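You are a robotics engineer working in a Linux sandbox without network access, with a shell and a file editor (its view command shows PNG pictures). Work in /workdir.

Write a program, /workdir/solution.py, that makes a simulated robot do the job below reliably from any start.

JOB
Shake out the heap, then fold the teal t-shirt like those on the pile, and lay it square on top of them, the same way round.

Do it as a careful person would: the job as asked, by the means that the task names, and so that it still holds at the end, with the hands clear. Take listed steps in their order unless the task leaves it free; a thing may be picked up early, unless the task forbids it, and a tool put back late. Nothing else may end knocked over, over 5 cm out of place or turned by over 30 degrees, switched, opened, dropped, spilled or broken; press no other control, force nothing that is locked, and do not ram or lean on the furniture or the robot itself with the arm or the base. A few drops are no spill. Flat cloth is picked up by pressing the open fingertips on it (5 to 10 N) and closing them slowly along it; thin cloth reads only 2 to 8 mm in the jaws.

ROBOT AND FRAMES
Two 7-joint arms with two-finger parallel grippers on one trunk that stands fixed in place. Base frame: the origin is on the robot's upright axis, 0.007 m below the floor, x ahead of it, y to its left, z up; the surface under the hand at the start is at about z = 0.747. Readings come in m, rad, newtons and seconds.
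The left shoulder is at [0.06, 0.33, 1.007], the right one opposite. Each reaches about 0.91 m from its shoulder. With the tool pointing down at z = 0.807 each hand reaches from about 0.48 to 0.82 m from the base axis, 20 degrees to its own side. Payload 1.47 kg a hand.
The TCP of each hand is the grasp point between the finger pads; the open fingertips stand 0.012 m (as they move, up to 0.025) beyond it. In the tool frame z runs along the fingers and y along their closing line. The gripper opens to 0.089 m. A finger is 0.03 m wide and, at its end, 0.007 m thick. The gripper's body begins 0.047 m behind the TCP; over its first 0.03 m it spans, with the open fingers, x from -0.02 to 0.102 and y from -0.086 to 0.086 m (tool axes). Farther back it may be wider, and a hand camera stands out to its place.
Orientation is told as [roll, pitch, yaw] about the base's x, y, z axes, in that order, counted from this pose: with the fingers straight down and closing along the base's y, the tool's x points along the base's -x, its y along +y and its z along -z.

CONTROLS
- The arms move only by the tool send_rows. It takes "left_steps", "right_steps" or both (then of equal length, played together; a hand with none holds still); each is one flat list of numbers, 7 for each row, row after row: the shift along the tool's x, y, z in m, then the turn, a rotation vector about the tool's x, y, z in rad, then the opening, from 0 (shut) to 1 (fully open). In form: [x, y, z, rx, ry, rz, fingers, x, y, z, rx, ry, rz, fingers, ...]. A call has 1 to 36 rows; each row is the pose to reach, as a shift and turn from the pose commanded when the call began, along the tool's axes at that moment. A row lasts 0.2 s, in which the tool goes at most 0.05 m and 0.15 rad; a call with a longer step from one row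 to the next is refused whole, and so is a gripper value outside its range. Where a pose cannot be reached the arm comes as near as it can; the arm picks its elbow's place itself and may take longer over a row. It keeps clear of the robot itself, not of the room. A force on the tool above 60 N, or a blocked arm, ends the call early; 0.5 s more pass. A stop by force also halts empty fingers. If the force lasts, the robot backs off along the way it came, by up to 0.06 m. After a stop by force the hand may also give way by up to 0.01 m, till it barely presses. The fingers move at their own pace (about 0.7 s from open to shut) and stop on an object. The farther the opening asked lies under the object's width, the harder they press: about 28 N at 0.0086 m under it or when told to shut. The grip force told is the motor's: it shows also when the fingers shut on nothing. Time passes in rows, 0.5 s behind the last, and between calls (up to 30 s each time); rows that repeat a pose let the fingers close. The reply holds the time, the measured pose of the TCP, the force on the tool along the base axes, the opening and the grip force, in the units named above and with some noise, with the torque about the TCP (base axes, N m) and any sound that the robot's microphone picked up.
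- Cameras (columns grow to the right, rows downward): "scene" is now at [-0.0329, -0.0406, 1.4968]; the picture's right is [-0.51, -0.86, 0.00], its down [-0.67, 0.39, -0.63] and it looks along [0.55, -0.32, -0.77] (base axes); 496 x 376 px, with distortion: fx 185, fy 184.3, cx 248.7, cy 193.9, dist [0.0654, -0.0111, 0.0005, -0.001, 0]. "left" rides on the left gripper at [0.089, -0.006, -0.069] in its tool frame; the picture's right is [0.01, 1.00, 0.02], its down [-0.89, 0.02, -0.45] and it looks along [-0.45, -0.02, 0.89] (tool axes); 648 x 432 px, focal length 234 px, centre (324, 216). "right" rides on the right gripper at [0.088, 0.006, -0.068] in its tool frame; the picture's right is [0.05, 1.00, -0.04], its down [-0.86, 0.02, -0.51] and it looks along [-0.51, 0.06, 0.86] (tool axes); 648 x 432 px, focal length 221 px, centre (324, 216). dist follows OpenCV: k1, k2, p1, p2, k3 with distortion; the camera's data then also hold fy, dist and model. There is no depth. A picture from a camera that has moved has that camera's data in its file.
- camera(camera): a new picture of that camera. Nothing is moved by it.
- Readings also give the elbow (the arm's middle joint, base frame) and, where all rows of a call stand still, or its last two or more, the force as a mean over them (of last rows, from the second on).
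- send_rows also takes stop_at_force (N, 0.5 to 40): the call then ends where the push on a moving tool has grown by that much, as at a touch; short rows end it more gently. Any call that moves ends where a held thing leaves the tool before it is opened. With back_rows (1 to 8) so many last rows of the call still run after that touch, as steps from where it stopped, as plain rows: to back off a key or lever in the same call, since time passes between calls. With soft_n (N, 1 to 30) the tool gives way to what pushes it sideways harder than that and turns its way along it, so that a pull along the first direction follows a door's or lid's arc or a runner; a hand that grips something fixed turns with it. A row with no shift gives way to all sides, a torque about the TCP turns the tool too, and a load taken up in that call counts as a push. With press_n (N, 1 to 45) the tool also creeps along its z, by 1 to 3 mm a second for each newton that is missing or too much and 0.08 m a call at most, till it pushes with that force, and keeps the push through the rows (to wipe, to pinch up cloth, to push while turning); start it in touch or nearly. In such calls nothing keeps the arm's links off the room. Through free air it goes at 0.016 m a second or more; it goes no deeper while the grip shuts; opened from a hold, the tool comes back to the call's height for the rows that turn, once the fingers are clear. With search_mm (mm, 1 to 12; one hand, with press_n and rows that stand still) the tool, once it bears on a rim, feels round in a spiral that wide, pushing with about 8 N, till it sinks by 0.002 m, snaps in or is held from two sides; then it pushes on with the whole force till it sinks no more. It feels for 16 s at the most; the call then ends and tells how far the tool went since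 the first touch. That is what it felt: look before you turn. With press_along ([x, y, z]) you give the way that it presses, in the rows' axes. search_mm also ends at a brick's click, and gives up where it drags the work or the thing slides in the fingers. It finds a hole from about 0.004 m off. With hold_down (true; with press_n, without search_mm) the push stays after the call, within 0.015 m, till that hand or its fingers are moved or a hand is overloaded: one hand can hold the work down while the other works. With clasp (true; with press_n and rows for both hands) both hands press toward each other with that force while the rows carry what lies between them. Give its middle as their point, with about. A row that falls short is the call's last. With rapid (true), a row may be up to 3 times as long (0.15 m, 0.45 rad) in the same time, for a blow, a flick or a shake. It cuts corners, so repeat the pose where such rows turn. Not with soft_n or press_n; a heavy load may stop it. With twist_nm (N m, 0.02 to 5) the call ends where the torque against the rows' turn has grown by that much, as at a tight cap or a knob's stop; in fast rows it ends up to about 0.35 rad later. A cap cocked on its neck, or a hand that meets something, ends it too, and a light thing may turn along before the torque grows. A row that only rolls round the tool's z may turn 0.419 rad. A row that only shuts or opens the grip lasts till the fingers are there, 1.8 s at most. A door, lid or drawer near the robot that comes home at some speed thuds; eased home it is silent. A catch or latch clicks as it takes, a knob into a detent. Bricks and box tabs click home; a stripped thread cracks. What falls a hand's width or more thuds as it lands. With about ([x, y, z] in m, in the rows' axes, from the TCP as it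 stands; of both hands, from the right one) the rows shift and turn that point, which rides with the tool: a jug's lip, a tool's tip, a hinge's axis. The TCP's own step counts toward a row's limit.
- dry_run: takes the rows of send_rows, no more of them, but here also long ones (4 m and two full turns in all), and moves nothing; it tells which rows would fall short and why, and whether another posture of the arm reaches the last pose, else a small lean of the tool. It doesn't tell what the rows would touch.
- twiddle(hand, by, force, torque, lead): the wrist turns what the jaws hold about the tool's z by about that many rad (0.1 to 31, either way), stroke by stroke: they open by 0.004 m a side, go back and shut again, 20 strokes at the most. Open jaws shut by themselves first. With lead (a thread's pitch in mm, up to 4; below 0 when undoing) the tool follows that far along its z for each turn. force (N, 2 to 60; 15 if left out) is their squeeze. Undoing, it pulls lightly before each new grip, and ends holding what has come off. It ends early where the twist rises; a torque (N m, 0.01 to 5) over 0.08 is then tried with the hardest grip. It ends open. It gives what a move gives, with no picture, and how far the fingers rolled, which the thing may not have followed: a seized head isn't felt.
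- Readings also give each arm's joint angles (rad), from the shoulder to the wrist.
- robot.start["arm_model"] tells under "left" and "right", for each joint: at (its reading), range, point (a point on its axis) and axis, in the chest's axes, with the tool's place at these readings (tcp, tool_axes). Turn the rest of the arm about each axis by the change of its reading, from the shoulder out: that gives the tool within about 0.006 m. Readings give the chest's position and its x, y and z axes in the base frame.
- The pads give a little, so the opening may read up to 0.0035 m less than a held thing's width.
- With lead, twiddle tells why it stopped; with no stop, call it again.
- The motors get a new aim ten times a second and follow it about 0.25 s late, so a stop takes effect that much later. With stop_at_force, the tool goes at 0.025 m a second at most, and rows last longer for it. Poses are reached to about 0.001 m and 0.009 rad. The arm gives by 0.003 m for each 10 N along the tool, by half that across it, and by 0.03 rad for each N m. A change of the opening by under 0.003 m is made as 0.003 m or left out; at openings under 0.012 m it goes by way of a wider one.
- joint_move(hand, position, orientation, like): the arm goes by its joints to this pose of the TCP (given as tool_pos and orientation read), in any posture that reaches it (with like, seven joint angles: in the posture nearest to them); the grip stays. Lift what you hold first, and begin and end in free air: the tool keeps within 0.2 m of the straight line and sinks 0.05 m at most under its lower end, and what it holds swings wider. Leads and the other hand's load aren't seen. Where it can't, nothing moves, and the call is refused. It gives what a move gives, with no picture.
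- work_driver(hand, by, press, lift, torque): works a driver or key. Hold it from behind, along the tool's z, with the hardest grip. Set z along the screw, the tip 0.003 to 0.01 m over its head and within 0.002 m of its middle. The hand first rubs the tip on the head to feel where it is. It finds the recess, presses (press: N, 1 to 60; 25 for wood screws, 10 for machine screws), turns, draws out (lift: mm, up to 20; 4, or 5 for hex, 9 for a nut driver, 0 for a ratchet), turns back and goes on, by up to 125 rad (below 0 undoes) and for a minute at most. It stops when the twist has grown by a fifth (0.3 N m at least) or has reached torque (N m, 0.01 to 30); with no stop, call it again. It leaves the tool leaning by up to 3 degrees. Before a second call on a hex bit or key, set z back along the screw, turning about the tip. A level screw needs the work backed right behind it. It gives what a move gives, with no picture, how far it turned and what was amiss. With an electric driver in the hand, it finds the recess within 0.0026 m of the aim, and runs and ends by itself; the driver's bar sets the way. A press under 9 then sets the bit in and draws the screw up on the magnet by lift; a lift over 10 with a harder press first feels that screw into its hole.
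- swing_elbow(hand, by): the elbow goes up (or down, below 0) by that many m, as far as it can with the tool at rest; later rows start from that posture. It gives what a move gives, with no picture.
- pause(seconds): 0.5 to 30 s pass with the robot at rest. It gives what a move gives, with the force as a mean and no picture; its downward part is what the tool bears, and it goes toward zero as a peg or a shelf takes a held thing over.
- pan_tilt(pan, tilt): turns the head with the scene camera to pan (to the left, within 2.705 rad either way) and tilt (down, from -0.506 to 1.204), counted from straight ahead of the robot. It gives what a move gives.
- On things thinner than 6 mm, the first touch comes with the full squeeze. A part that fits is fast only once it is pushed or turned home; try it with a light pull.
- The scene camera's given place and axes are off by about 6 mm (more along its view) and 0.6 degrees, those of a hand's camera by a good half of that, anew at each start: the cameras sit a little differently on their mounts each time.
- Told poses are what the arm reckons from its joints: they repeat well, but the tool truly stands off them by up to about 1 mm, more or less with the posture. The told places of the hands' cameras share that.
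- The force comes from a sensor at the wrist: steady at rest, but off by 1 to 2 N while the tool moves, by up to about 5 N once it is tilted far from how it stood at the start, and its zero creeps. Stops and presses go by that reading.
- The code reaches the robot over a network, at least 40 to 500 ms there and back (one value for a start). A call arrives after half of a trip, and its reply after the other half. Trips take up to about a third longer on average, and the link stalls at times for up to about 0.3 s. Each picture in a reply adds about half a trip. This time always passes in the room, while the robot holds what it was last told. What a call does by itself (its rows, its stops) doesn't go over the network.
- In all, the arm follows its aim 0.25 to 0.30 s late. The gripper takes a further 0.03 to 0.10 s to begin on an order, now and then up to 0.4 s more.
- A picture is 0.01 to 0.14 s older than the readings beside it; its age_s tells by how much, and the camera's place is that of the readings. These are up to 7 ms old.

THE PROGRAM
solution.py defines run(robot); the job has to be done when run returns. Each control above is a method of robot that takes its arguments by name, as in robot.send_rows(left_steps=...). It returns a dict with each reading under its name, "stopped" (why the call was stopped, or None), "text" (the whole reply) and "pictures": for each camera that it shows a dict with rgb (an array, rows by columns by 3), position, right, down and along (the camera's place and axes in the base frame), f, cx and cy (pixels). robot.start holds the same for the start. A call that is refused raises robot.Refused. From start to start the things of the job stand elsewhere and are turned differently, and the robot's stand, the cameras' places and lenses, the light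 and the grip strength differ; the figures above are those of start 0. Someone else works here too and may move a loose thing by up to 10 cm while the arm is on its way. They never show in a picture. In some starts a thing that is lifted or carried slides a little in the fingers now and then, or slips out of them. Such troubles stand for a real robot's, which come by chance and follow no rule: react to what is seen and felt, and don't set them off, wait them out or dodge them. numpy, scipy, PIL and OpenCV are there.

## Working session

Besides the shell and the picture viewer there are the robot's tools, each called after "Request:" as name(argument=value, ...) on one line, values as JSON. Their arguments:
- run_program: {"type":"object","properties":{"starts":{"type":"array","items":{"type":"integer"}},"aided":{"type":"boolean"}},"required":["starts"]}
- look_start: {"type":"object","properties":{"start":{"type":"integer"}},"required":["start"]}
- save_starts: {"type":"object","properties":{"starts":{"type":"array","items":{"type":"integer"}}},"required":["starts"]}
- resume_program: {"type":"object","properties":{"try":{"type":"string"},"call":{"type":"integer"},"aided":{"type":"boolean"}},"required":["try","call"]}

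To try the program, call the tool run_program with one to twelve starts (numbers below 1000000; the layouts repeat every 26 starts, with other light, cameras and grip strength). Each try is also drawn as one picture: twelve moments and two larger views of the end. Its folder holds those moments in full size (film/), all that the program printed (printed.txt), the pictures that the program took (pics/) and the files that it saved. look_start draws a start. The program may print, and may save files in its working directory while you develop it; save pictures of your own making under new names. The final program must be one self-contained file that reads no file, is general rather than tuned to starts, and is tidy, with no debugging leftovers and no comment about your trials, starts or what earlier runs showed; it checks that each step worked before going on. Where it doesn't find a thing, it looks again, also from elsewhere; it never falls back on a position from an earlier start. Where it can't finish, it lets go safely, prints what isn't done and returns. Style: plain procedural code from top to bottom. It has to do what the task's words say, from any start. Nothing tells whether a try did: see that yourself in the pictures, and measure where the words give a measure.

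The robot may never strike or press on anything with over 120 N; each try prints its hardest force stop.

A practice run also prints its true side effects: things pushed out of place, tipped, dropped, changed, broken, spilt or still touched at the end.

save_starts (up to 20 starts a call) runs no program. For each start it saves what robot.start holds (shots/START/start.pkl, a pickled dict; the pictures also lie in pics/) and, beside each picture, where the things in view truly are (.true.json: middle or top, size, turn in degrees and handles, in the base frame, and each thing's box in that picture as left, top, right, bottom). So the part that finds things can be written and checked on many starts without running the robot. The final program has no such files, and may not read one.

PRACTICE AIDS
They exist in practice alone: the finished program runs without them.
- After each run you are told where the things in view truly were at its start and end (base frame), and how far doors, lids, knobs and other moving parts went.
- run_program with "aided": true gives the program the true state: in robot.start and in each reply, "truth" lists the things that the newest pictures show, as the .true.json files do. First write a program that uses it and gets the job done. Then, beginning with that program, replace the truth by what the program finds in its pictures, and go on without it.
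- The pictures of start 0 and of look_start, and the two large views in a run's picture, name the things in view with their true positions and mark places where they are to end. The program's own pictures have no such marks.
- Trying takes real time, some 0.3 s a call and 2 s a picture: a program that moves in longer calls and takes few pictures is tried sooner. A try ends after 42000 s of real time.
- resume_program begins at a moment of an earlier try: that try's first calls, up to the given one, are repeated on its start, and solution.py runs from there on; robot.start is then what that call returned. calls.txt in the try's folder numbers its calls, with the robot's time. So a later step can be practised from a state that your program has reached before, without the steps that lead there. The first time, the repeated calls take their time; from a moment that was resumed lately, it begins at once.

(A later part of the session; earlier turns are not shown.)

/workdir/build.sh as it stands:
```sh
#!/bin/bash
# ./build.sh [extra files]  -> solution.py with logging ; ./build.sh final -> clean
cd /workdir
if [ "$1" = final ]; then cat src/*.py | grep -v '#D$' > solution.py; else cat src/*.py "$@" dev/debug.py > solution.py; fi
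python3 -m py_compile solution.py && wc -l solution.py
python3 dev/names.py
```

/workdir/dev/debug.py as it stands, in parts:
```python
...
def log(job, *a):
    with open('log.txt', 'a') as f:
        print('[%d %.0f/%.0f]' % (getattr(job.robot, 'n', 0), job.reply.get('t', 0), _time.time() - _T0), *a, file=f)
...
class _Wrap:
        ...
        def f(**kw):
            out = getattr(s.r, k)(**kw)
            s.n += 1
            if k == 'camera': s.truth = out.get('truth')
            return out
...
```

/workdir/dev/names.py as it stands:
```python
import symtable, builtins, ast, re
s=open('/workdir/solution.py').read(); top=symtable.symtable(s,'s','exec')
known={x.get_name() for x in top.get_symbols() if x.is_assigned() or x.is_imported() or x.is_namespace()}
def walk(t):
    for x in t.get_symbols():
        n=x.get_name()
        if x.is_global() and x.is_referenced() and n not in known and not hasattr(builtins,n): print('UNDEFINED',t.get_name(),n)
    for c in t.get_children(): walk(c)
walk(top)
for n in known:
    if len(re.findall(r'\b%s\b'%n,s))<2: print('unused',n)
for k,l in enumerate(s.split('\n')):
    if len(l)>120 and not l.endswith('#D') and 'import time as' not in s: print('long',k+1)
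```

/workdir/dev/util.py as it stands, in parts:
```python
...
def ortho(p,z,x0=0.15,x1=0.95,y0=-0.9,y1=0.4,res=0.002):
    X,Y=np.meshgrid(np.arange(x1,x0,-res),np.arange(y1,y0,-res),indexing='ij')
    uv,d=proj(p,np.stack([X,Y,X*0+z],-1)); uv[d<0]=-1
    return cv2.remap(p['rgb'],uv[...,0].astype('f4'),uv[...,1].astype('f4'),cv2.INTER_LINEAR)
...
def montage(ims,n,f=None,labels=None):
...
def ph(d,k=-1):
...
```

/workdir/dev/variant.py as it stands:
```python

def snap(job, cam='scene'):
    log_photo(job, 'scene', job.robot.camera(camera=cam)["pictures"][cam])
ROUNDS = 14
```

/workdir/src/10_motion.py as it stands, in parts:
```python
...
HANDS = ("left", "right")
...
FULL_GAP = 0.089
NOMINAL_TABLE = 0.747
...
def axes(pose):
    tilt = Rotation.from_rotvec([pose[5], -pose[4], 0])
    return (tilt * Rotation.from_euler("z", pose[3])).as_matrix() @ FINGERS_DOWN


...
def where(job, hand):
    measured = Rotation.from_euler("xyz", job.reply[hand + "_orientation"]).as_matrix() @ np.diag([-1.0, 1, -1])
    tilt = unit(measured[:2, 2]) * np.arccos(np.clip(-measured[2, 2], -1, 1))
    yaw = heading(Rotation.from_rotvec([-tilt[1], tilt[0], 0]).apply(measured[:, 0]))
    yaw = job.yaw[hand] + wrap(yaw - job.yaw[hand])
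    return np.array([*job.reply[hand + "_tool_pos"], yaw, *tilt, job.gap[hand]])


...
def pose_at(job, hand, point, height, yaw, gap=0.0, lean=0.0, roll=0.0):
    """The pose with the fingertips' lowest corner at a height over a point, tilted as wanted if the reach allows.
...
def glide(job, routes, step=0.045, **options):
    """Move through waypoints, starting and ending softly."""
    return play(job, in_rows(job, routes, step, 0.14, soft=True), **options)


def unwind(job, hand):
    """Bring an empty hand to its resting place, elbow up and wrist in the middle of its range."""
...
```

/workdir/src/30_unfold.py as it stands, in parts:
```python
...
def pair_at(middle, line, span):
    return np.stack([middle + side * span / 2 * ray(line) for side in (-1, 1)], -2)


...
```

```bash
cd /workdir; cat > dev/story.py <<'EOF'
# story.py prefix : one line of decisions per run, with photo numbers
import sys,glob,re
for d in sorted(glob.glob('/workdir/runs/%s*'%sys.argv[1])):
    out=[];k=0;flaw=''
    for l in open(d+'/log.txt'):
        m=re.match(r'\[(\d+) (\d+)/\d+\] +(\S+) ?(.*)',l)
        if not m: continue
        w,r=m.group(3),m.group(4); f=[float(x) for x in re.findall(r'-?\d+\.?\d*(?:e-?\d+)?',r)]
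        if w=='photo': k=int(f[0])
        elif w=='OPEN?':
            if f[4]<2: out.append('open%d(%s%s)'%(k,','.join('%.1f'%x for x in f[:5]),' P' if f[-1]>=.0004 else ''))
        elif w=='SINGLE': out.append('%s%d'%({'None':'s','end':'e','flank':'f'}.get(r.split()[0],r.split()[0]),k))
        elif w=='ENDS': out.append('ENDS%d'%k)
        elif w=='PAIR': out.append('-'.join(re.findall(r"'(\w+)'",r))+str(k))
        elif w=='LAY': out.append('lay'+('F' if 'gain 0.1' in r else '+' if 'way 1' in r else '-'))
        elif w=='PULL': out.append('t')
        elif w=='AIM': out.append('aim%.0f'%f[0])
        elif w=='NEAT?': out.append('NEAT%d(%s)'%(k,','.join('%.1f'%x for x in f[:-2])))
        elif w=='HALVE': out.append('HALVE%d'%f[0])
        elif w=='UP?' and f[0]>.25: out.append('notup')
        elif w=='PILE' and out: out.append('PILE')
        elif w=='mv' and '!!' in r and 'stop_at_force' not in r: out.append('!!%s'%m.group(1))
        elif w=='mv' and "press_n': 7" in r and re.search(r'g0\.[0-8]:',r): out.append('miss')
    print(d[-2:],' '.join(out))
EOF
python3 dev/story.py 026
```

```text
52 s4 e5 ENDS6 lay+ cuff-hem8 lay+ open11(1.9,1.1,0.4,-0.1,1.2) s11 ENDS12 lay- s14 ENDS15 lay+ s17 ENDS18 lay+ s20 ENDS21 lay+ s23 ENDS24 lay+ !!147
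53 s4 e5 f6 e7 f8 e9 ENDS10 s11 ENDS12 lay- hem-cuff14 lay- open17(5.7,3.6,1.4,-0.1,2.0) s17 ENDS18 lay- s20 e21
54 s4 e5 f6 e7 f8 e9 ENDS10 lay- s12 ENDS13 lay+ s15 ENDS16 lay- shoulder-shoulder18 lay- open20(3.5,0.8,0.9,-0.6,1.9) s20 e21
55 s4 e5 ENDS6 lay- s8 ENDS9 lay- s11 ENDS12 lay- hem-hem14 lay- open16(0.9,0.2,0.9,-0.2,1.4) shoulder-shoulder16 lay+ open18(0.9,0.4,0.9,0.2,1.2) hem-hem18 lay- open20(1.6,0.7,0.7,-0.2,1.1) shoulder-shoulder20 lay+ open22(2.1,0.7,0.8,-0.5,1.3) hem-hem22 lay- open24(1.1,0.8,0.6,0.1,0.9) t t t t aim2 aim0 NEAT33(0.3,0.6,0.6,0.8) HALVE1 !!174 !!175 !!176 !!177 !!178 !!179 !!180 !!181 !!182 !!183 s36 !!185 !!186 !!187 !!188 !!189 !!190 !!191 !!192 !!193
56 s4 e5 ENDS6 lay- hem-cuff8 lay- !!48 s10 ENDS11 lay- open13(6.7,4.7,1.8,0.1,2.0) hem-cuff13 layF open15(0.9,0.6,1.0,0.3,0.7) t t t t aim39 !!121 !!122 !!123 !!124 !!126 !!128 aim19 !!130 !!131 !!132 !!133 aim19 !!135 !!136 !!137 !!138 !!139 aim17 !!141 !!142 !!143 !!144 NEAT29(0.1,0.3,0.3,0.8) !!146 !!147 !!148 !!149 !!150 !!152 !!154 !!155 !!156 HALVE-1 !!159 !!160 !!161 !!162 !!163 !!164 !!165 !!166 !!167 !!168 !!169 s34 !!171 !!172 !!173 !!174 !!175 !!176 !!177 e35 !!179 !!180 !!181 !!182 !!183 !!184 !!185 ENDS36 !!187 !!188 !!189 !!191 lay- !!193 !!194 !!195 !!196 shoulder-shoulder38 !!198 !!199 !!200 !!202 lay- !!204 !!205 !!206 !!207 open40(3.2,1.0,0.9,-0.9,1.9) s40 !!209 !!210 !!211 !!212 !!213 !!214 !!215 ENDS41 !!217 !!218 !!219 !!221 lay- !!223 !!224 !!225 !!226 !!227 !!228
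57 s4 ENDS5 lay- shoulder-shoulder7 lay- open9(3.3,1.1,0.9,-0.3,1.7) s9 ENDS10 lay- hem-cuff12 lay+ open15(2.6,2.4,0.9,0.1,1.4) hem-sleeve15 lay- hem-cuff17 lay- !!94 s19 ENDS20 lay- hem-cuff22 lay+ !!131 open25(1.2,1.6,0.6,0.3,0.8) hem-sleeve25 lay- !!143 s27 ENDS28
58 s4 e5 ENDS6 lay- hem-cuff8 lay- open11(1.6,1.2,0.5,-0.1,1.7) s11 ENDS12 lay- sleeve-sleeve14 lay- cuff-hem16 layF cuff-hem18 layF s20 ENDS21 lay- open23(4.8,0.7,0.9,-1.1,1.9 P) cuff-hem23 lay- !!134 s25 ENDS26 lay-
59 s4 ENDS5 lay- cuff-hem7 lay- !!40 s9 ENDS10 lay- shoulder-shoulder12 lay- open14(3.1,0.7,0.7,-0.5,1.5) hem-hem14 lay+ open17(0.9,0.5,0.6,-0.1,0.8) t t t t aim3 aim2 NEAT27(0.4,0.3,1.0,0.6) HALVE-1 !!137 s30 ENDS31 lay- open33(5.0,0.6,0.9,-0.7,1.8 P) cuff-hem33 lay- open35(3.4,1.5,0.6,-0.8,1.9) s35 open37(3.4,1.4,0.6,-0.6,1.9) e37 !!188 open38(3.2,1.6,0.6,-0.4,1.9) s38
60 s4 e5 ENDS6 lay- hem-cuff8 layF open11(4.2,3.8,1.5,0.4,1.8) s11 ENDS12 lay- s14 ENDS15 lay- shoulder-shoulder17 lay- open19(3.2,0.6,0.8,-0.4,1.5) s19 ENDS20 lay- hem-hem22 layF open24(4.9,0.5,0.9,-0.6,1.9) s24 ENDS25 lay-
61 s4 ENDS5 lay- open7(5.1,1.1,0.9,-1.1,2.0) cuff-hem7 lay- s9 ENDS10 lay- open12(5.0,0.9,0.9,-1.0,1.8) cuff-hem12 lay- s14 ENDS15 lay- hem-cuff17 lay- s19 ENDS20 lay+ cuff-hem22 lay- !!130 s24 ENDS25 lay+ !!154
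62 s4 e5 ENDS6 lay- sleeve-sleeve8 lay- hem-hem10 lay+ open12(3.0,1.4,0.8,-0.3,1.6) s12 ENDS13 lay- shoulder-shoulder15 lay- !!89 s17 f18 e19 f20 e21 ENDS22 lay- !!145
63 s4 e5 ENDS6 lay- hem-cuff8 layF open11(4.2,2.9,1.1,0.1,1.5) hem-cuff11 layF open14(4.2,3.3,1.3,0.1,1.3) hem-cuff14 layF open17(4.3,2.9,1.1,0.1,1.2) hem-cuff17 layF open20(1.1,1.5,0.6,0.1,0.7) hem-cuff20 lay- open22(3.8,1.9,0.7,-0.1,1.9) s22 ENDS23 lay- cuff-hem25 lay- !!134 s27 ENDS28 lay- s30
```

```bash
cd /workdir; p(){ grep "^\[$2 " runs/026_start$1/log.txt | grep " mv " | sed -E 's/ +/ /g' | cut -c1-${3:-330}; }; p 55 173; p 55 174 500; p 55 175 500; p 56 47; p 56 48; p 56 121 600; p 59 39; p 59 40; p 59 137; p 59 188; p 57 94; p 62 89; MARK=1 python3 dev/seq.py 0.62 9 0.32 026_start52:4:24 026_start53:4:18
```

```text
[174 629/7077] mv l [ 0.38 -0.276 0.906 -1.256 0.133 -0.284] F[2.3, 1.7, 1.3] g3.2:22 r [ 0.394 -0.383 0.899 -1.268 -0.044 0.22 ] F[-0.5, 0.3, -1.7] g2.9:22 !! stopped in row 11 (left hand): the force on the tool passed its limit at 62 N (the readings are from after the stop) (hand on the other arm); the commanded pose is now the measured one ['left hand out of reach, approached as far as the arm can: row 11 (row 11: the arm would meet the other arm; short by 0.023 m and 0.0 rad)', 'stops so far
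[175 631/7093] mv l [ 0.374 -0.278 0.903 -1.263 0.124 -0.279] F[-0.5, -0.4, -0.6] g40.0:0 !! None ['stops so far: 1, the hardest at 62 N']
[48 168/1827] mv l [ 0.278 -0.353 1.283 -2.14 0.236 -0.745] F[-1.3, -0.3, -0.8] g3.6:23 r [ 0.395 -0.639 1.281 -1.174 0.056 -0.02 ] F[0.2, 0.8, -0.1] g2.9:23 !! None ['left hand out of reach, approached as far as the arm can: row 10 (row 10: the arm would meet the other arm; short by 0.012 m and 0.017 rad)']
[121 391/4510] mv l [ 0.514 -0.308 0.801 -0.856 0.219 -0.256] F[-2.1, -0.3, 1.5] g49.6:0 r [ 0.752 -0.579 0.799 -0.853 0.088 -0.095] F[1.2, -0.1, 3.1] g49.6:0 !! stopped in row 4 (left hand): the arm was blocked (arm near the other arm); the commanded pose is now the measured one ['right hand out of reach, approached as far as the arm can: row 4 (row 4: joint 1 at its end (1 is at the shoulder); short by 0.005 m and 0.0 rad)', 'stops so far: 1', 'stopped in row 4 (left hand): the arm was blocked (arm near the other arm); the commanded pose is now the measured one']
[40 127/1160] mv l [ 0.208 -0.332 1.307 -1.742 0.172 -0.704] F[-0.3, -0.4, -0.2] g6.3:11 r [ 0.265 -0.62 1.305 -1.353 0.001 -0.004] F[0.0, 0.3, -0.3] g4.4:5 !! None ['left hand out of reach, approached as far as the arm can: row 10 (row 10: the arm would meet the other arm; short by 0.012 m and 0.017 rad)']
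[137 417/4249] mv l [ 0.239 -0.313 0.848 -1.43 0.037 -0.298] F[0.3, -1.1, 0.2] g4.4:28 r [ 0.257 -0.434 0.848 -1.42 -0.183 0.118] F[-0.3, 0.6, -0.3] g5.7:4 !! None ['left hand out of reach, approached as far as the arm can: row 5 (row 5: the arm would meet the other arm; short by 0.003 m and 0.0 rad)']
[188 630/6507] mv r [ 0.669 -0.24 0.778 1.503 0.012 -0.003] F[-1.0, 0.8, 1.6] g11.1:0 {'press_n': 7} !! stopped in row 9 (right hand): the held thing left the tool; the commanded pose is now the measured one ['stopped in row 9 (right hand): the held thing left the tool; the commanded pose is now the measured one']
[94 331/3760] mv l [ 0.27 -0.29 1.259 -1.327 0.135 -0.516] F[-0.5, -0.1, -1.1] g3.6:23 r [ 0.332 -0.547 1.243 -1.327 -0. 0.009] F[-0.7, 0.4, -0.8] g3.6:23 !! None ['left hand out of reach, approached as far as the arm can: row 10 (row 10: the arm would meet the other arm; short by 0.014 m and 0.035 rad)']
[89 306/3570] mv l [ 0.311 -0.311 1.226 -1.333 0.293 -0.472] F[0.5, -0.5, -1.4] g3.7:18 r [ 0.362 -0.549 1.218 -1.315 -0.007 0.036] F[-0.1, 1.0, -0.4] g3.7:28 !! None ['left hand out of reach, approached as far as the arm can: row 9 (row 9: the arm would meet the other arm; short by 0.02 m and 0.017 rad)']
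```

View /workdir/view/a.png

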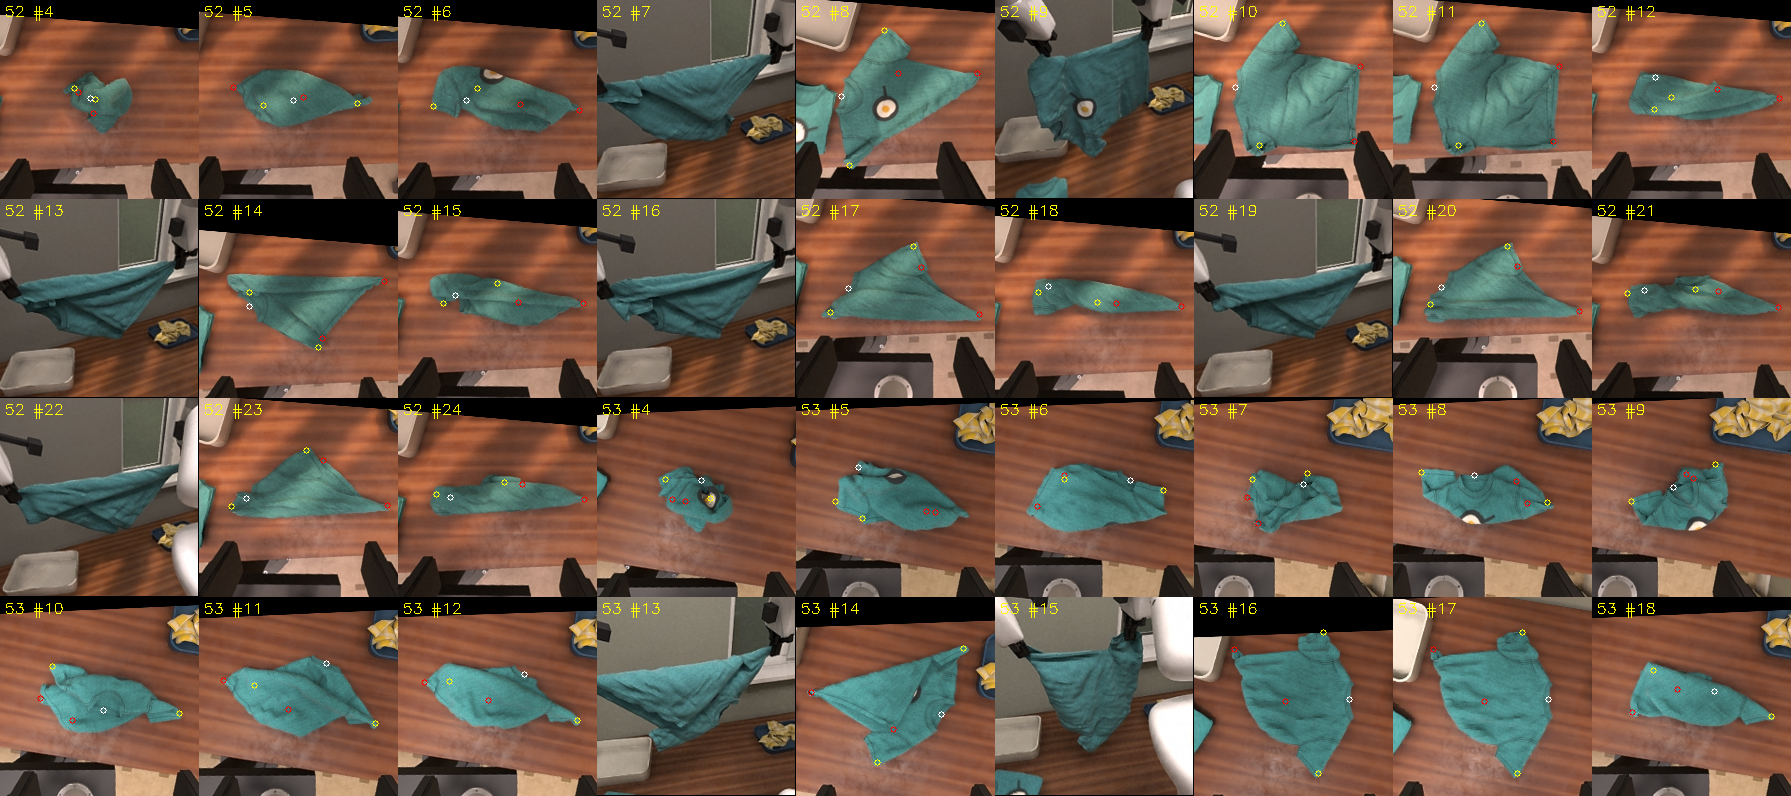

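```bash
cd /workdir; MARK=1 python3 dev/seq.py 0.62 10 0.31 026_start54:12,15,18,19,20 026_start55:8,11,14,15,16,17,18,19,20,22,24 026_start56:8,9,13,15,38,40 026_start57:7,8,9,12,13,15,17,22,25,26 026_start58:8,9,11,14,16,17,18,19,20,23 026_start59:7,12,14,17,33,34,35,37
```

```text
(no output)
```

View /workdir/view/a.png

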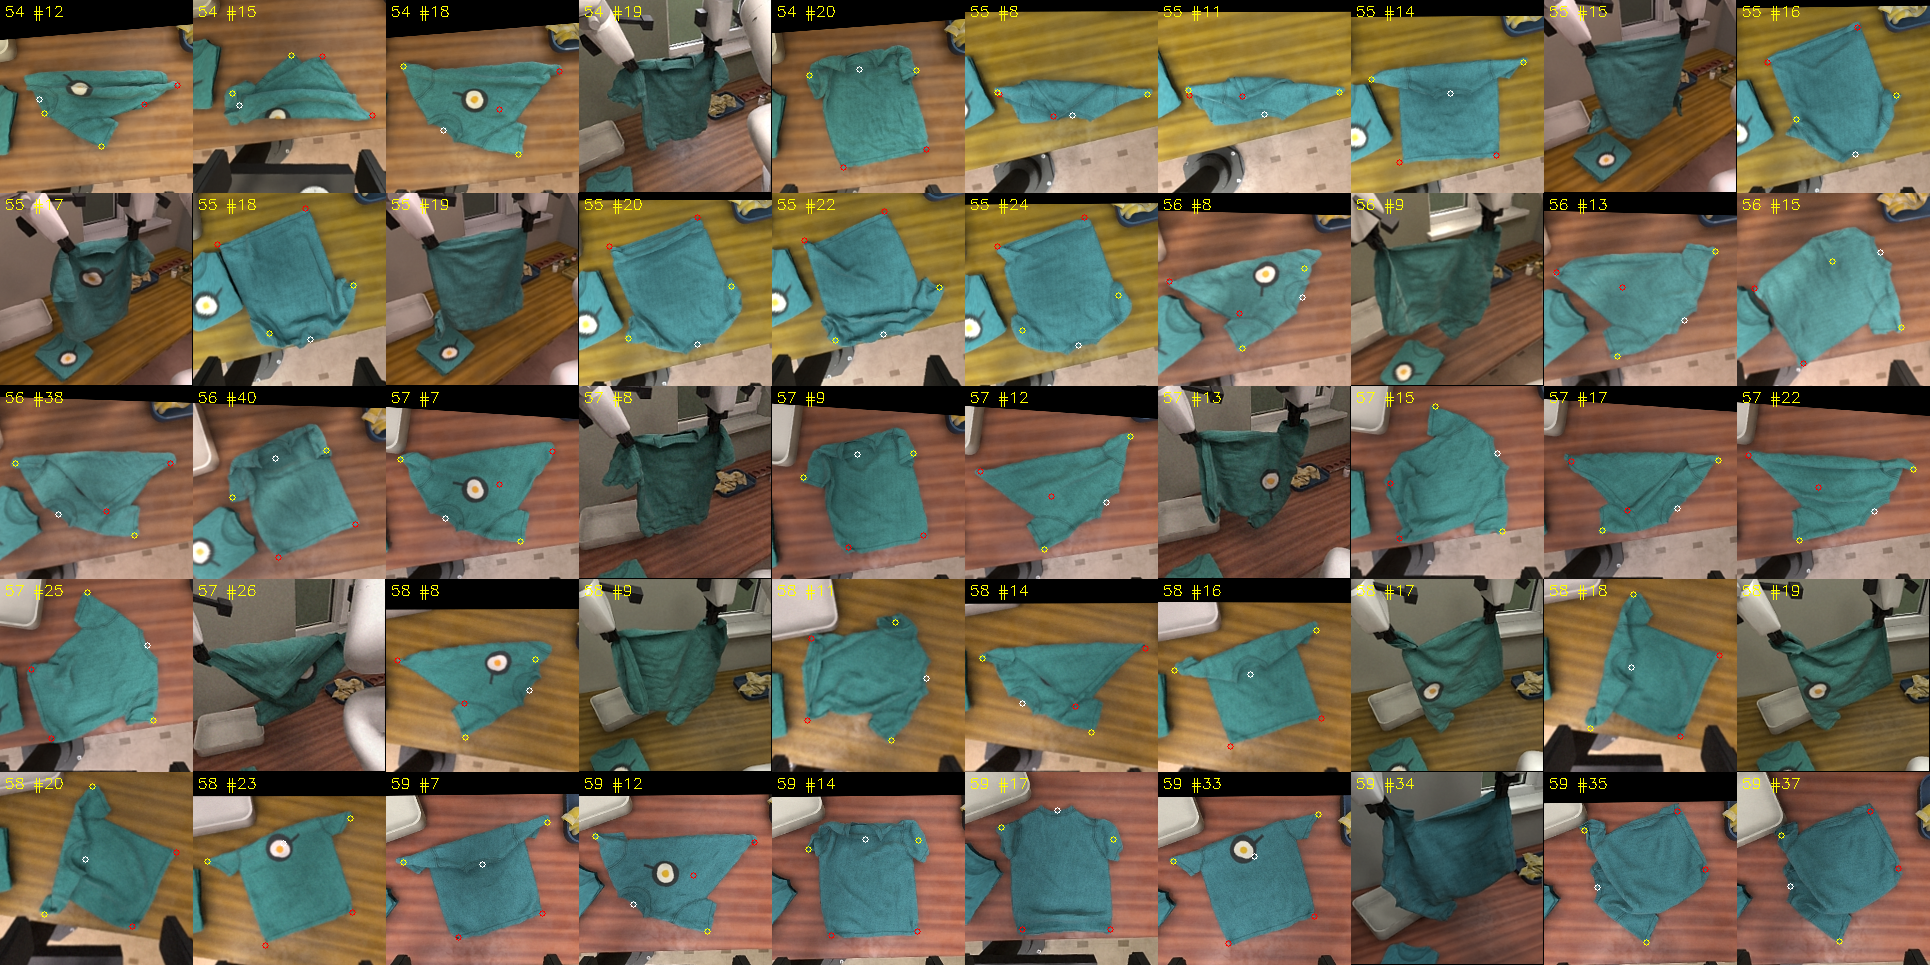

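```bash
cd /workdir; cat > /tmp/j.py <<'EOF'
import sys; sys.path.insert(0,'dev')
from util import *
S=pickle.load(open('shots/1/start.pkl','rb'))
for h in ('left','right'):
    m=S['arm_model'][h]
    print(h,{k:(v if k!='joints' else '') for k,v in m.items()} if h=='right' else '')
    for j in m.get('joints',[]): print({k:np.round(v,3).tolist() for k,v in j.items()})
for d,ks in (('56',(9,15,22,24,25,26,29)),('57',(8,13,18,23,26)),('55',(15,23,33,34)),('59',(8,28)),('62',(16,))):
    for k in ks:
        j=ph('026_start'+d,k)[0].reply
        print(d,k,'R',np.round(j['right_tool_pos'],2),np.round(j['right_joint angles'],1),np.round(j['right_elbow'],2),'L',np.round(j['left_joint angles'],1)[:3],np.round(j['left_elbow'],2))
EOF
python3 /tmp/j.py | sed -E 's/ +/ /g' | cut -c1-700; MARK=1 python3 dev/seq.py 0.62 10 0.31 026_start60:8,11,14,17,19,22,24 026_start61:7,9,12,14,17,19,22 026_start62:8,10,11,12,15 026_start63:8,11,14,17,20,22,25 026_start55:33 026_start56:23 026_start59:25,27
```

```text
left 
right {'at': [-1.25629, -0.41312, 0.77074, 2.05181, 0.28798, 1.40115, 2.56197], 'range': [[-3.05433, 3.05433], [-2.02458, 2.05949], [-3.05433, 3.05433], [-0.05236, 3.15905], [-3.05433, 3.05433], [-1.65806, 3.10669], [-3.05433, 3.05433]], 'point': [[0.06, -0.33, 0.0], [0.06, -0.33, 0.0], [0.0236, -0.2181, 0.2683], [0.0691, -0.2396, 0.2835], [0.3741, -0.4128, 0.299], [0.3741, -0.4128, 0.299], [0.4378, -0.4544, 0.202]], 'axis': [[0.0, 0.0, 1.0], [0.951, 0.3093, 0.0], [-0.1242, 0.3818, 0.9158], [0.4848, 0.8287, -0.2797], [0.825, -0.5395, -0.1685], [0.5474, 0.8369, 0.0002], [0.0003, 0.0, -1.0]], 'slides': [False, False, False, False, False, False, False], 'tcp': [0.4378, -0.4544, 0.0522], 'tool_a
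56 9 R [ 0.5 -0.37 1.3 ] [-0.1 0.2 0. 0.9 -0. 2.1 1.5] [ 0.16 -0.34 1.29] L [0.4 0.3 0.6] [0.18 0.26 1.27]
56 15 R [ 0.6 -0.38 1.15] [-1.2 0. 1.1 1.6 -0. 1.3 -0.1] [ 0.12 -0.34 1.3 ] L [ 0.2 -0.4 0.1] [-0.01 0.34 1.3 ]
56 22 R [ 0.49 -0.3 0.77] [-1.7 -0.8 1.9 2.4 1. 0.7 0.4] [ 0.13 -0.12 1.2 ] L [ 0.2 -0.4 0.1] [-0.01 0.34 1.3 ]
56 24 R [ 0.75 -0.58 0.85] [-3.1 -1.4 1.6 0.7 1.4 1.5 0.2] [ 0.35 -0.36 1.05] L [ 0.2 -0.4 -0. ] [-0.01 0.35 1.3 ]
56 25 R [ 0.75 -0.58 0.87] [-3.1 -1.4 1.6 0.7 1.4 1.6 0.2] [ 0.35 -0.36 1.05] L [ 0.2 -0.4 -0. ] [-0.01 0.35 1.3 ]
56 26 R [ 0.63 -0.5 1.21] [-2.8 -0.8 1.4 0.8 1.2 1.9 -0.7] [ 0.27 -0.32 1.22] L [ 0.2 -0.4 -0. ] [-0.01 0.35 1.3 ]
56 29 R [ 0.57 -0.44 1.1 ] [-2.1 -1. 1.1 1.7 1.2 1.7 -0.9] [ 0.22 -0.15 1.18] L [ 0.2 -0.4 0. ] [-0.01 0.34 1.3 ]
57 8 R [ 0.5 -0.35 1.31] [-0.4 0.2 0.4 0.8 -0.1 2. 1.6] [ 0.15 -0.34 1.29] L [0.4 0.3 0.5] [0.17 0.25 1.27]
57 13 R [ 0.5 -0.37 1.31] [-0.8 0.2 1.1 0.8 -0.4 2.1 1.6] [ 0.16 -0.36 1.29] L [0.4 0.3 0.6] [0.17 0.25 1.27]
57 18 R [ 0.5 -0.36 1.31] [-2.3 -0.5 1.5 0.8 0.6 2.2 1.2] [ 0.18 -0.27 1.27] L [0.4 0.3 0.5] [0.17 0.25 1.27]
57 23 R [ 0.5 -0.37 1.31] [-2.3 -0.5 1.4 0.8 0.7 2.2 1.1] [ 0.19 -0.27 1.27] L [0.5 0.3 0.5] [0.16 0.25 1.27]
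57 26 R [ 0.5 -0.45 1.31] [-2.5 -0.5 1.4 0.8 0.7 2.1 0.9] [ 0.19 -0.29 1.27] L [0.4 0.2 0.3] [0.16 0.26 1.28]
55 15 R [ 0.5 -0.37 1.3 ] [-0.1 0.2 0. 0.9 -0. 2.1 1.5] [ 0.16 -0.34 1.29] L [0.2 0.4 0.8] [0.18 0.26 1.27]
55 23 R [ 0.5 -0.37 1.3 ] [-0.1 0.1 0. 0.9 -0. 2. 1.5] [ 0.15 -0.34 1.29] L [0.3 0.3 0.7] [0.18 0.26 1.27]
55 33 R [ 0.55 -0.26 1.09] [ 0.1 -0.2 0.1 2. -0. 1.1 0.2] [ 0.06 -0.33 1.3 ] L [-0.2 -0.4 0.4] [-0. 0.3 1.3]
55 34 R [ 0.51 -0.37 0.82] [-0.1 0.2 -0.1 2.3 0.2 0.7 1. ] [ 0.17 -0.34 1.28] L [0.5 0.9 0.6] [0.28 0.18 1.14]
59 8 R [ 0.5 -0.37 1.31] [-0.5 0.1 0.4 0.9 -0. 2. 1.5] [ 0.14 -0.35 1.29] L [0.4 0.3 0.6] [0.17 0.25 1.27]
59 28 R [ 0.36 -0.42 0.83] [-0.9 -0.3 0.5 2.7 0.4 0.8 0.8] [ 0.05 -0.28 1.3 ] L [0.9 0.7 0.2] [0.19 0.14 1.19]
62 16 R [ 0.5 -0.35 1.31] [-2.3 -0.4 1.5 0.8 0.7 2.2 1.2] [ 0.18 -0.28 1.27] L [0.6 0.3 0.3] [0.17 0.24 1.27]
```

View /workdir/view/a.png

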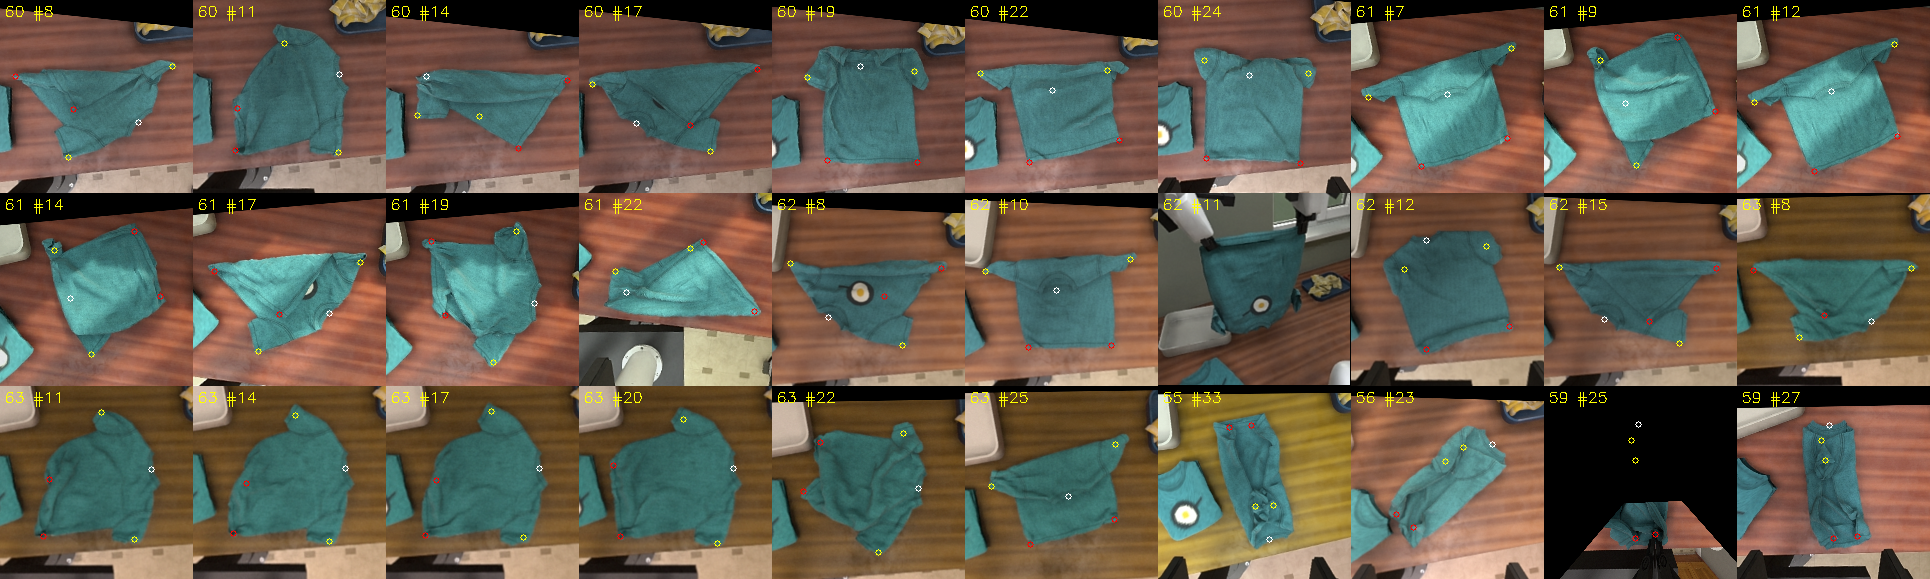

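```bash
cd /workdir; MARK=1 python3 dev/seq.py 1.3 5 0.28 026_start55:16,20,24,32 026_start59:17,26 026_start60:23,24 026_start62:12 026_start57:9; cat > /tmp/b.py <<'EOF'
import sys; sys.path.insert(0,'dev')
from util import *
ims=[];ks=(2,7,12,14,17,26,27,30,33,35)
for k in ks:
    j,p,T=ph('026_start59',k); ims.append(ortho(p,j.table+.04,.2,1.0,-.6,.3,.005))
montage(ims,10,'view/b.png',ks)
EOF
python3 /tmp/b.py; grep LAY runs/026_start59/log.txt | sed -E 's/([0-9]\.[0-9]{3})[0-9]+/\1/g; s/ +/ /g'
```

```text
[28 81/647] LAY 0.240 [ 0.647 -0.396] -1.289 way -1 gain -0.02 depth 0.271 span 0.483 [0.404 1.204 0.241]
[39 123/1102] LAY 5.258 [ 0.704 -0.38 ] -1.352 way -1 gain -0.02 depth 0.459 span 0.280 [5.259]
[63 206/2057] LAY 0.600 [ 0.596 -0.376] -1.570 way -1 gain -0.02 depth 0.267 span 0.509 [0.908 1.404 0.6 ]
[74 252/2645] LAY 0.743 [ 0.67 -0.368] -1.523 way -1 gain -0.02 depth 0.377 span 0.232 [0.743]
[85 292/3085] LAY 0.718 [ 0.292 -0.352] -1.541 way 1 gain -0.02 depth 0.409 span 0.267 [0.718 1.134]
[160 499/5274] LAY 0.288 [ 0.661 -0.385] -1.272 way -1 gain -0.02 depth 0.295 span 0.480 [0.408 1.208 0.289]
[171 545/5820] LAY 5.445 [ 0.703 -0.38 ] -1.348 way -1 gain -0.02 depth 0.459 span 0.277 [5.445]
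```

View /workdir/view/a.png

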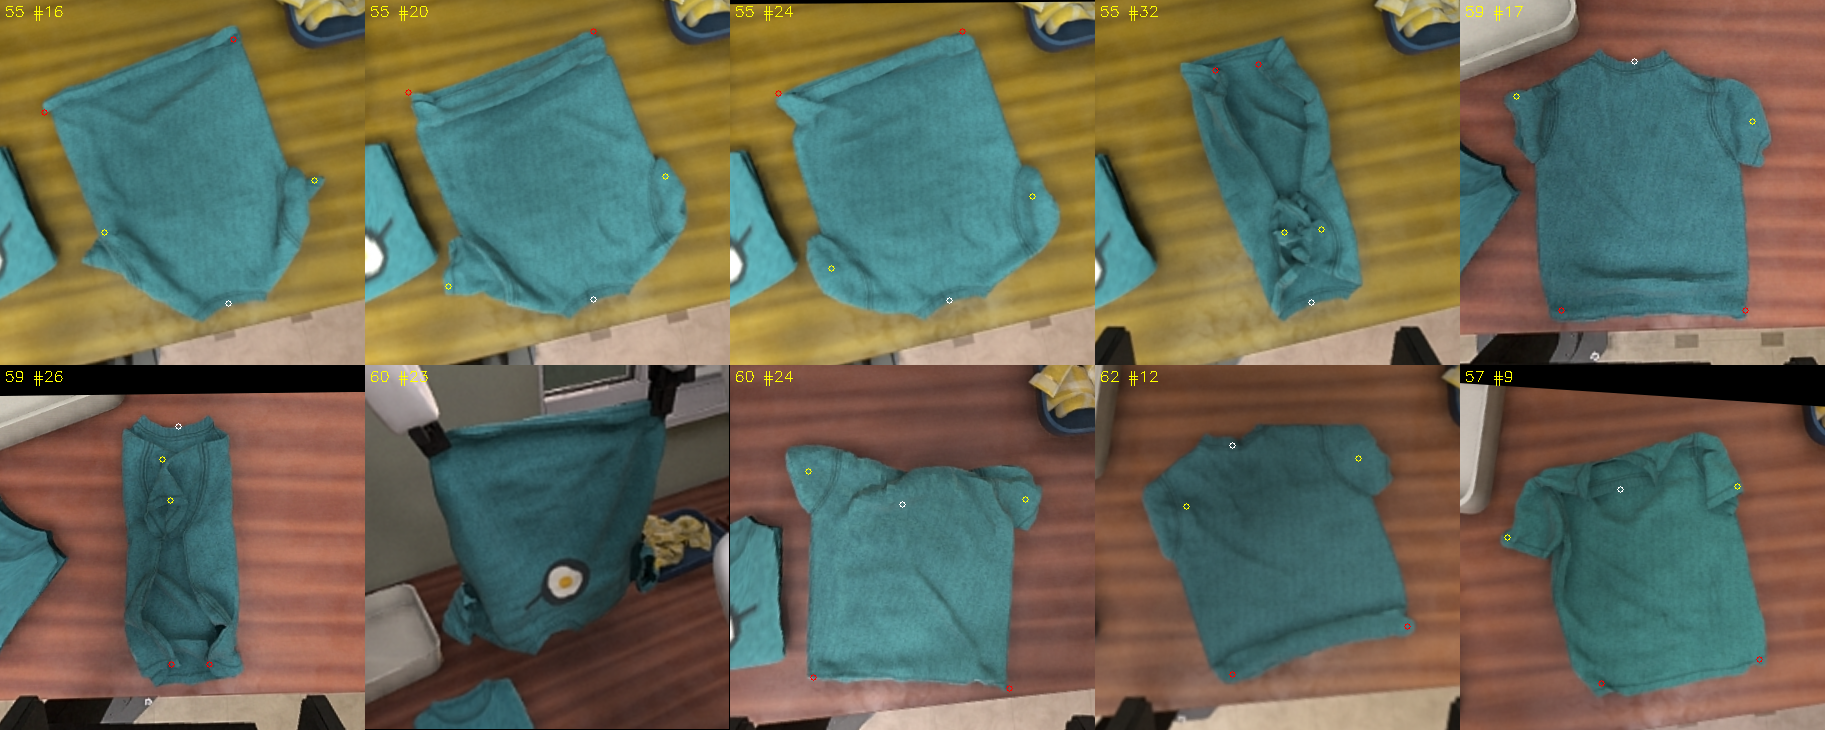

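View /workdir/view/b.png

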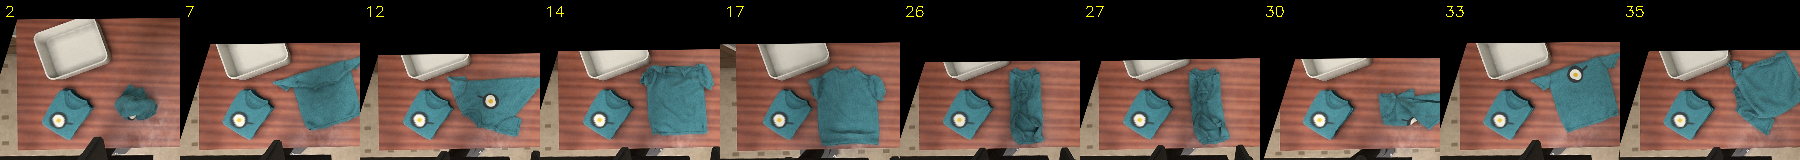

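```bash
cd /workdir; cat > dev/x_arms.py <<'EOF'

def dry(job, poses):
    import re
    steps = {}
    for hand in HANDS:
        here = where(job, hand); frame = axes(here)
        steps[hand + "_steps"] = [float(v) for both in poses for v in (*(frame.T @ (both[hand][:3] - here[:3])), *Rotation.from_matrix(frame.T @ axes(both[hand])).as_rotvec(), both[hand][6] / FULL_GAP)]
    t = job.robot.dry_run(**steps)["text"]
    log(job, t[:300].replace('\n', ' '))
    m = re.findall(r'row (\d+)[^;\n]*other', t)
    return min(map(int, m)) - 1 if m else -1

def two(job, mid, line, span, h, gap, leans):
    return {hand: pose_at(job, hand, p, h, line, gap, l) for hand, p, l in zip(HANDS, pair_at(np.array(mid), line, span), leans)}

def run(robot):
    job = SimpleNamespace(robot=robot, reply=robot.start, table=NOMINAL_TABLE, yaw=dict.fromkeys(HANDS, 0.0), gap=dict.fromkeys(HANDS, FULL_GAP))
    spans = np.arange(0.2, 0.069, -0.005)
    for mid, line, gap in (((0.38, -0.33), -1.27, 0), ((0.38, -0.33), -1.27, 0.05), ((0.28, -0.37), -1.42, 0), ((0.6, -0.25), -1.3, 0), ((0.45, -0.3), -2.0, 0), ((0.45, -0.3), -0.7, 0), ((0.45, 0.0), -1.57, 0), ((0.45, 0.0), -0.2, 0)):
        for hand in HANDS: unwind(job, hand)
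        glide(job, {h: [p] for h, p in two(job, mid, line, 0.24, 0.12, gap, (0.25, -0.09)).items()})
        print(mid, line, gap, [round(spans[dry(job, [two(job, mid, line, s, 0.12, gap, leans) for s in spans])], 3).item() for leans in ((0, 0), (0.1, -0.1), (0.17, -0.17), (0.25, -0.09), (0.35, -0.2))])
    xs = np.arange(0.45, 0.19, -0.01)
    for y, line in ((-0.3, -1.57), (-0.42, -1.57), (-0.42, -1.2), (-0.52, -1.2)):
        for hand in HANDS: unwind(job, hand)
        glide(job, {h: [p] for h, p in two(job, (0.45, y), line, 0.28, 0.48, 0, (0, 0)).items()})
        print(y, line, [[round(xs[dry(job, [two(job, (x, y), line, 0.28, h, 0, leans) for x in xs])], 2).item() for leans in ((0, 0), (0.5, -0.3), (0.8, -0.6))] for h in (0.48, 0.25, 0.03)], job.reply['t'])
EOF
./build.sh dev/variant.py dev/x_arms.py; cat dev/data.py dev/t_fit.py | head -45; python3 -c "
import json,glob
seen={}
for f in glob.glob('shots/*/pics/*scene.true.json'):
    T=json.load(open(f)); T=T if isinstance(T,list) else T.get('things',T)
    for t in T:
        if 'shirt' not in t['name']: seen[t['name']]={k:t[k] for k in t if k in('size','top_z','centre')}
print(seen)"
```

```text
1366 solution.py
from t_fit import *
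def states(runs):
    """(name, kind, job, shirt, truth); kind: heap, rope, laid"""
    out=[]
    for d in sorted(sum([glob.glob(f'runs/{r}_*') for r in runs],[])):
        txt=open(d+'/log.txt').read()
        prev=0;kind='heap';last=None
        for m in re.finditer(r'photo (\d+) (\w+)',txt):
            seg=txt[prev:m.start()]; prev=m.end(); k=int(m[1])
            if m[2]!='right' or k<4: last=m[2]; continue
            if last=='scene': kind='laid'
            elif "'rapid'" in seg: kind='rope'
            elif k>4: last='right'; continue
            last='right'
            job,p,T=ph(d[5:],k)
            if not hasattr(job,'pile'): continue
            sh=shirt_in(job,p)
            if sh and T: sh.colours=sh.colours.astype('u1'); out.append(('%s:%s#%d'%(d[7],d.split('start')[1],k),kind,sh,T))
    return out
if __name__=='__main__':
    S=states(sys.argv[1:]); pickle.dump(S,open('/tmp/states.pkl','wb')); print([(k,sum(s[1]==k for s in S)) for k in ('heap','rope','laid')])
from util import *
exec(src())
def draw(shirt,lines=(),pts=(),half=160,sc=1):
    im=cv2.resize(shirt.colours.clip(0,255).astype('u1'),None,fx=sc,fy=sc,interpolation=cv2.INTER_CUBIC)
    for l,c in zip(lines,[(255,255,0),(255,0,255),(255,255,255)]): cv2.polylines(im,[np.rint((to_cells(l)+.5)*sc-.5).astype('i4')],True,c,1)
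    for p in pts: cv2.circle(im,tuple(int(v) for v in (to_cells(p)+.5)*sc),3,(255,0,0),-1)
    c=(to_cells(shirt.centre)*sc).astype(int); h=int(half*sc)
    return np.ascontiguousarray(np.pad(im,((h,h),(h,h),(0,0)))[c[1]:c[1]+2*h,c[0]:c[0]+2*h].transpose(1,0,2)[::-1,::-1])
if __name__=='__main__':
    ims=[];L=[]
    for s in (0,1,2,3,5,8,9,10,12):
        job,p,T=ph(f'006_start{s}')
        sh=shirt_in(job,p); t=time.time()
        a=fit_cut(sh,True); b=fit_cut(sh,False)
        print(s,a.error,b.error,time.time()-t,area(sh.mask)/area(CUT_MASK),T['lies_open'],sh.whole)
        ims.append(draw(sh,[placed(a,CUT_EDGE)],[q[:2] for q in T['own_corners']]));L.append(s)
    job,p,T=ph('006_start6'); ims.append(cv2.resize(p['rgb'],(320,213)));L.append(6)
    job,p,T=ph('006_start9'); ims.append(cv2.resize(p['rgb'],(320,213)));L.append(9)
    montage(ims,4,'view/a.png',L)
{'white basket': {'centre': [0.83, -0.104, 0.777], 'size': [0.3, 0.23, 0.06]}}
```

Request:
run_program(starts=[52], aided=true)

```text
start 52: the program ran to its end; ended at 140 s after 112 calls; force stops 0; side effects: none; picture: runs/027_start52/film.png
truly, at the start (base frame, m): teal t-shirt middle [0.484, -0.367, 0.778], its own corners (two of the hem, then the upper outer ends) [[0.507, -0.301, 0.759], [0.437, -0.35, 0.761], [0.484, -0.356, 0.748], [0.517, -0.287, 0.748]], the middle of its top edge [0.487, -0.34, 0.758], 18% lying open; folded teal t-shirt middle [0.411, 0.052, 0.777]; folded teal t-shirt middle [0.418, 0.058, 0.757]; white basket middle [0.768, 0.033, 0.777], turned -107.0 degrees
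truly, at the end (base frame, m): teal t-shirt middle [0.484, -0.367, 0.778], its own corners (two of the hem, then the upper outer ends) [[0.507, -0.301, 0.759], [0.437, -0.35, 0.761], [0.484, -0.356, 0.748], [0.517, -0.287, 0.748]], the middle of its top edge [0.487, -0.34, 0.758], 18% lying open
(0.38, -0.33) -1.27 0 [0.07, 0.07, 0.07, 0.07, 0.07]
(0.38, -0.33) -1.27 0.05 [0.07, 0.07, 0.07, 0.07, 0.07]
(0.28, -0.37) -1.42 0 [0.07, 0.07, 0.07, 0.07, 0.07]
(0.6, -0.25) -1.3 0 [0.07, 0.07, 0.07, 0.07, 0.07]
(0.45, -0.3) -2.0 0 [0.07, 0.07, 0.07, 0.07, 0.07]
(0.45, -0.3) -0.7 0 [0.07, 0.07, 0.07, 0.07, 0.07]
(0.45, 0.0) -1.57 0 [0.07, 0.07, 0.07, 0.07, 0.07]
(0.45, 0.0) -0.2 0 [0.07, 0.07, 0.07, 0.07, 0.07]
-0.3 -1.57 [[0.2, 0.2, 0.2], [0.2, 0.2, 0.2], [0.2, 0.2, 0.2]] 96.9
-0.42 -1.57 [[0.2, 0.2, 0.2], [0.2, 0.2, 0.22], [0.21, 0.2, 0.2]] 110.1
-0.42 -1.2 [[0.2, 0.23, 0.2], [0.2, 0.26, 0.29], [0.2, 0.25, 0.2]] 123.4
-0.52 -1.2 [[0.29, 0.32, 0.3], [0.2, 0.27, 0.33], [0.28, 0.31, 0.3]] 137.0
```

```bash
cd /workdir; grep -v " mv " runs/027_start52/log.txt | cut -d']' -f2- | sed -E 's/[0-9]+(\.[0-9]+)?/N/g' | cut -c1-260 | sort | uniq -c | sort -rn | head -5; grep " mv " runs/027_start52/log.txt | head -6 | cut -c1-60; grep -A8 "NEAT" runs/026_start55/log.txt | grep " mv \|HALVE" | sed -E 's/ +/ /g' | cut -c1-190 | head -4
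```

```text
     58  every row is in reach
      4  left hand would fall short: row N, N (row N: the arm would meet the other arm; short by N m and N rad; no clear posture reaches the last pose from here)
      2  left hand would fall short: row N, N, N, N, N, N, N, N, N, N (row N: the arm would meet the other arm; short by N m and N rad; no clear posture reaches the last pose from here)
      2  left hand would fall short: row N (row N: the arm would meet the other arm; short by N m and N rad; no clear posture reaches the last pose from here)
      1  left hand would fall short: row N, N, N, N, N, N, N, N, N, N, N, N, N, N (row N: the arm would meet the other arm; short by N m and N rad; no clear posture reaches the last pose from here)
[1 4/2]  mv l [ 0.4    0.25   1.12  -0.229  0.003  0.001] F[
[2 7/5]  mv r [ 0.42  -0.5    1.151 -0.44   0.003  0.002] F[
[3 11/8]  mv l [ 0.345 -0.219  0.894 -1.269  0.068 -0.234] F
[9 16/13]  mv l [ 0.4    0.249  1.12  -0.229 -0.002  0.   ] 
[10 18/15]  mv r [ 0.42  -0.501  1.151 -0.444  0.004  0.004]
[11 22/18]  mv l [ 0.344 -0.217  0.894 -1.271  0.075 -0.242]
[169 618/6952] mv l [ 0.419 -0.271 0.768 -1.249 0.162 -0.312] F[-0.8, 12.4, 2.6] g45.4:0 r [ 0.445 -0.378 0.766 -1.275 0.037 0.166] F[0.3, -12.4, -3.3] g44.3:0 
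[170 622/6986] mv l [ 0.441 -0.262 0.765 -1.242 0.156 -0.284] F[1.0, 23.8, 2.7] g3.2:22 r [ 0.468 -0.373 0.762 -1.298 0.052 0.162] F[-4.0, -24.5, 5.8] g6.5:4 {'press_n': 7} 
[171 623/7008] mv l [ 0.487 -0.25 0.821 -1.246 0.106 -0.283] F[-2.4, 37.2, -5.0] g3.2:22 r [ 0.509 -0.366 0.817 -1.295 -0.033 0.131] F[1.8, -37.7, 3.2] g3.2:22 
[173 623/7023] HALVE 1 -1 0.15 [ 0.437 -0.266 0.47 -0.369] [ 0.768 -0.177 0.788 -0.283]
```

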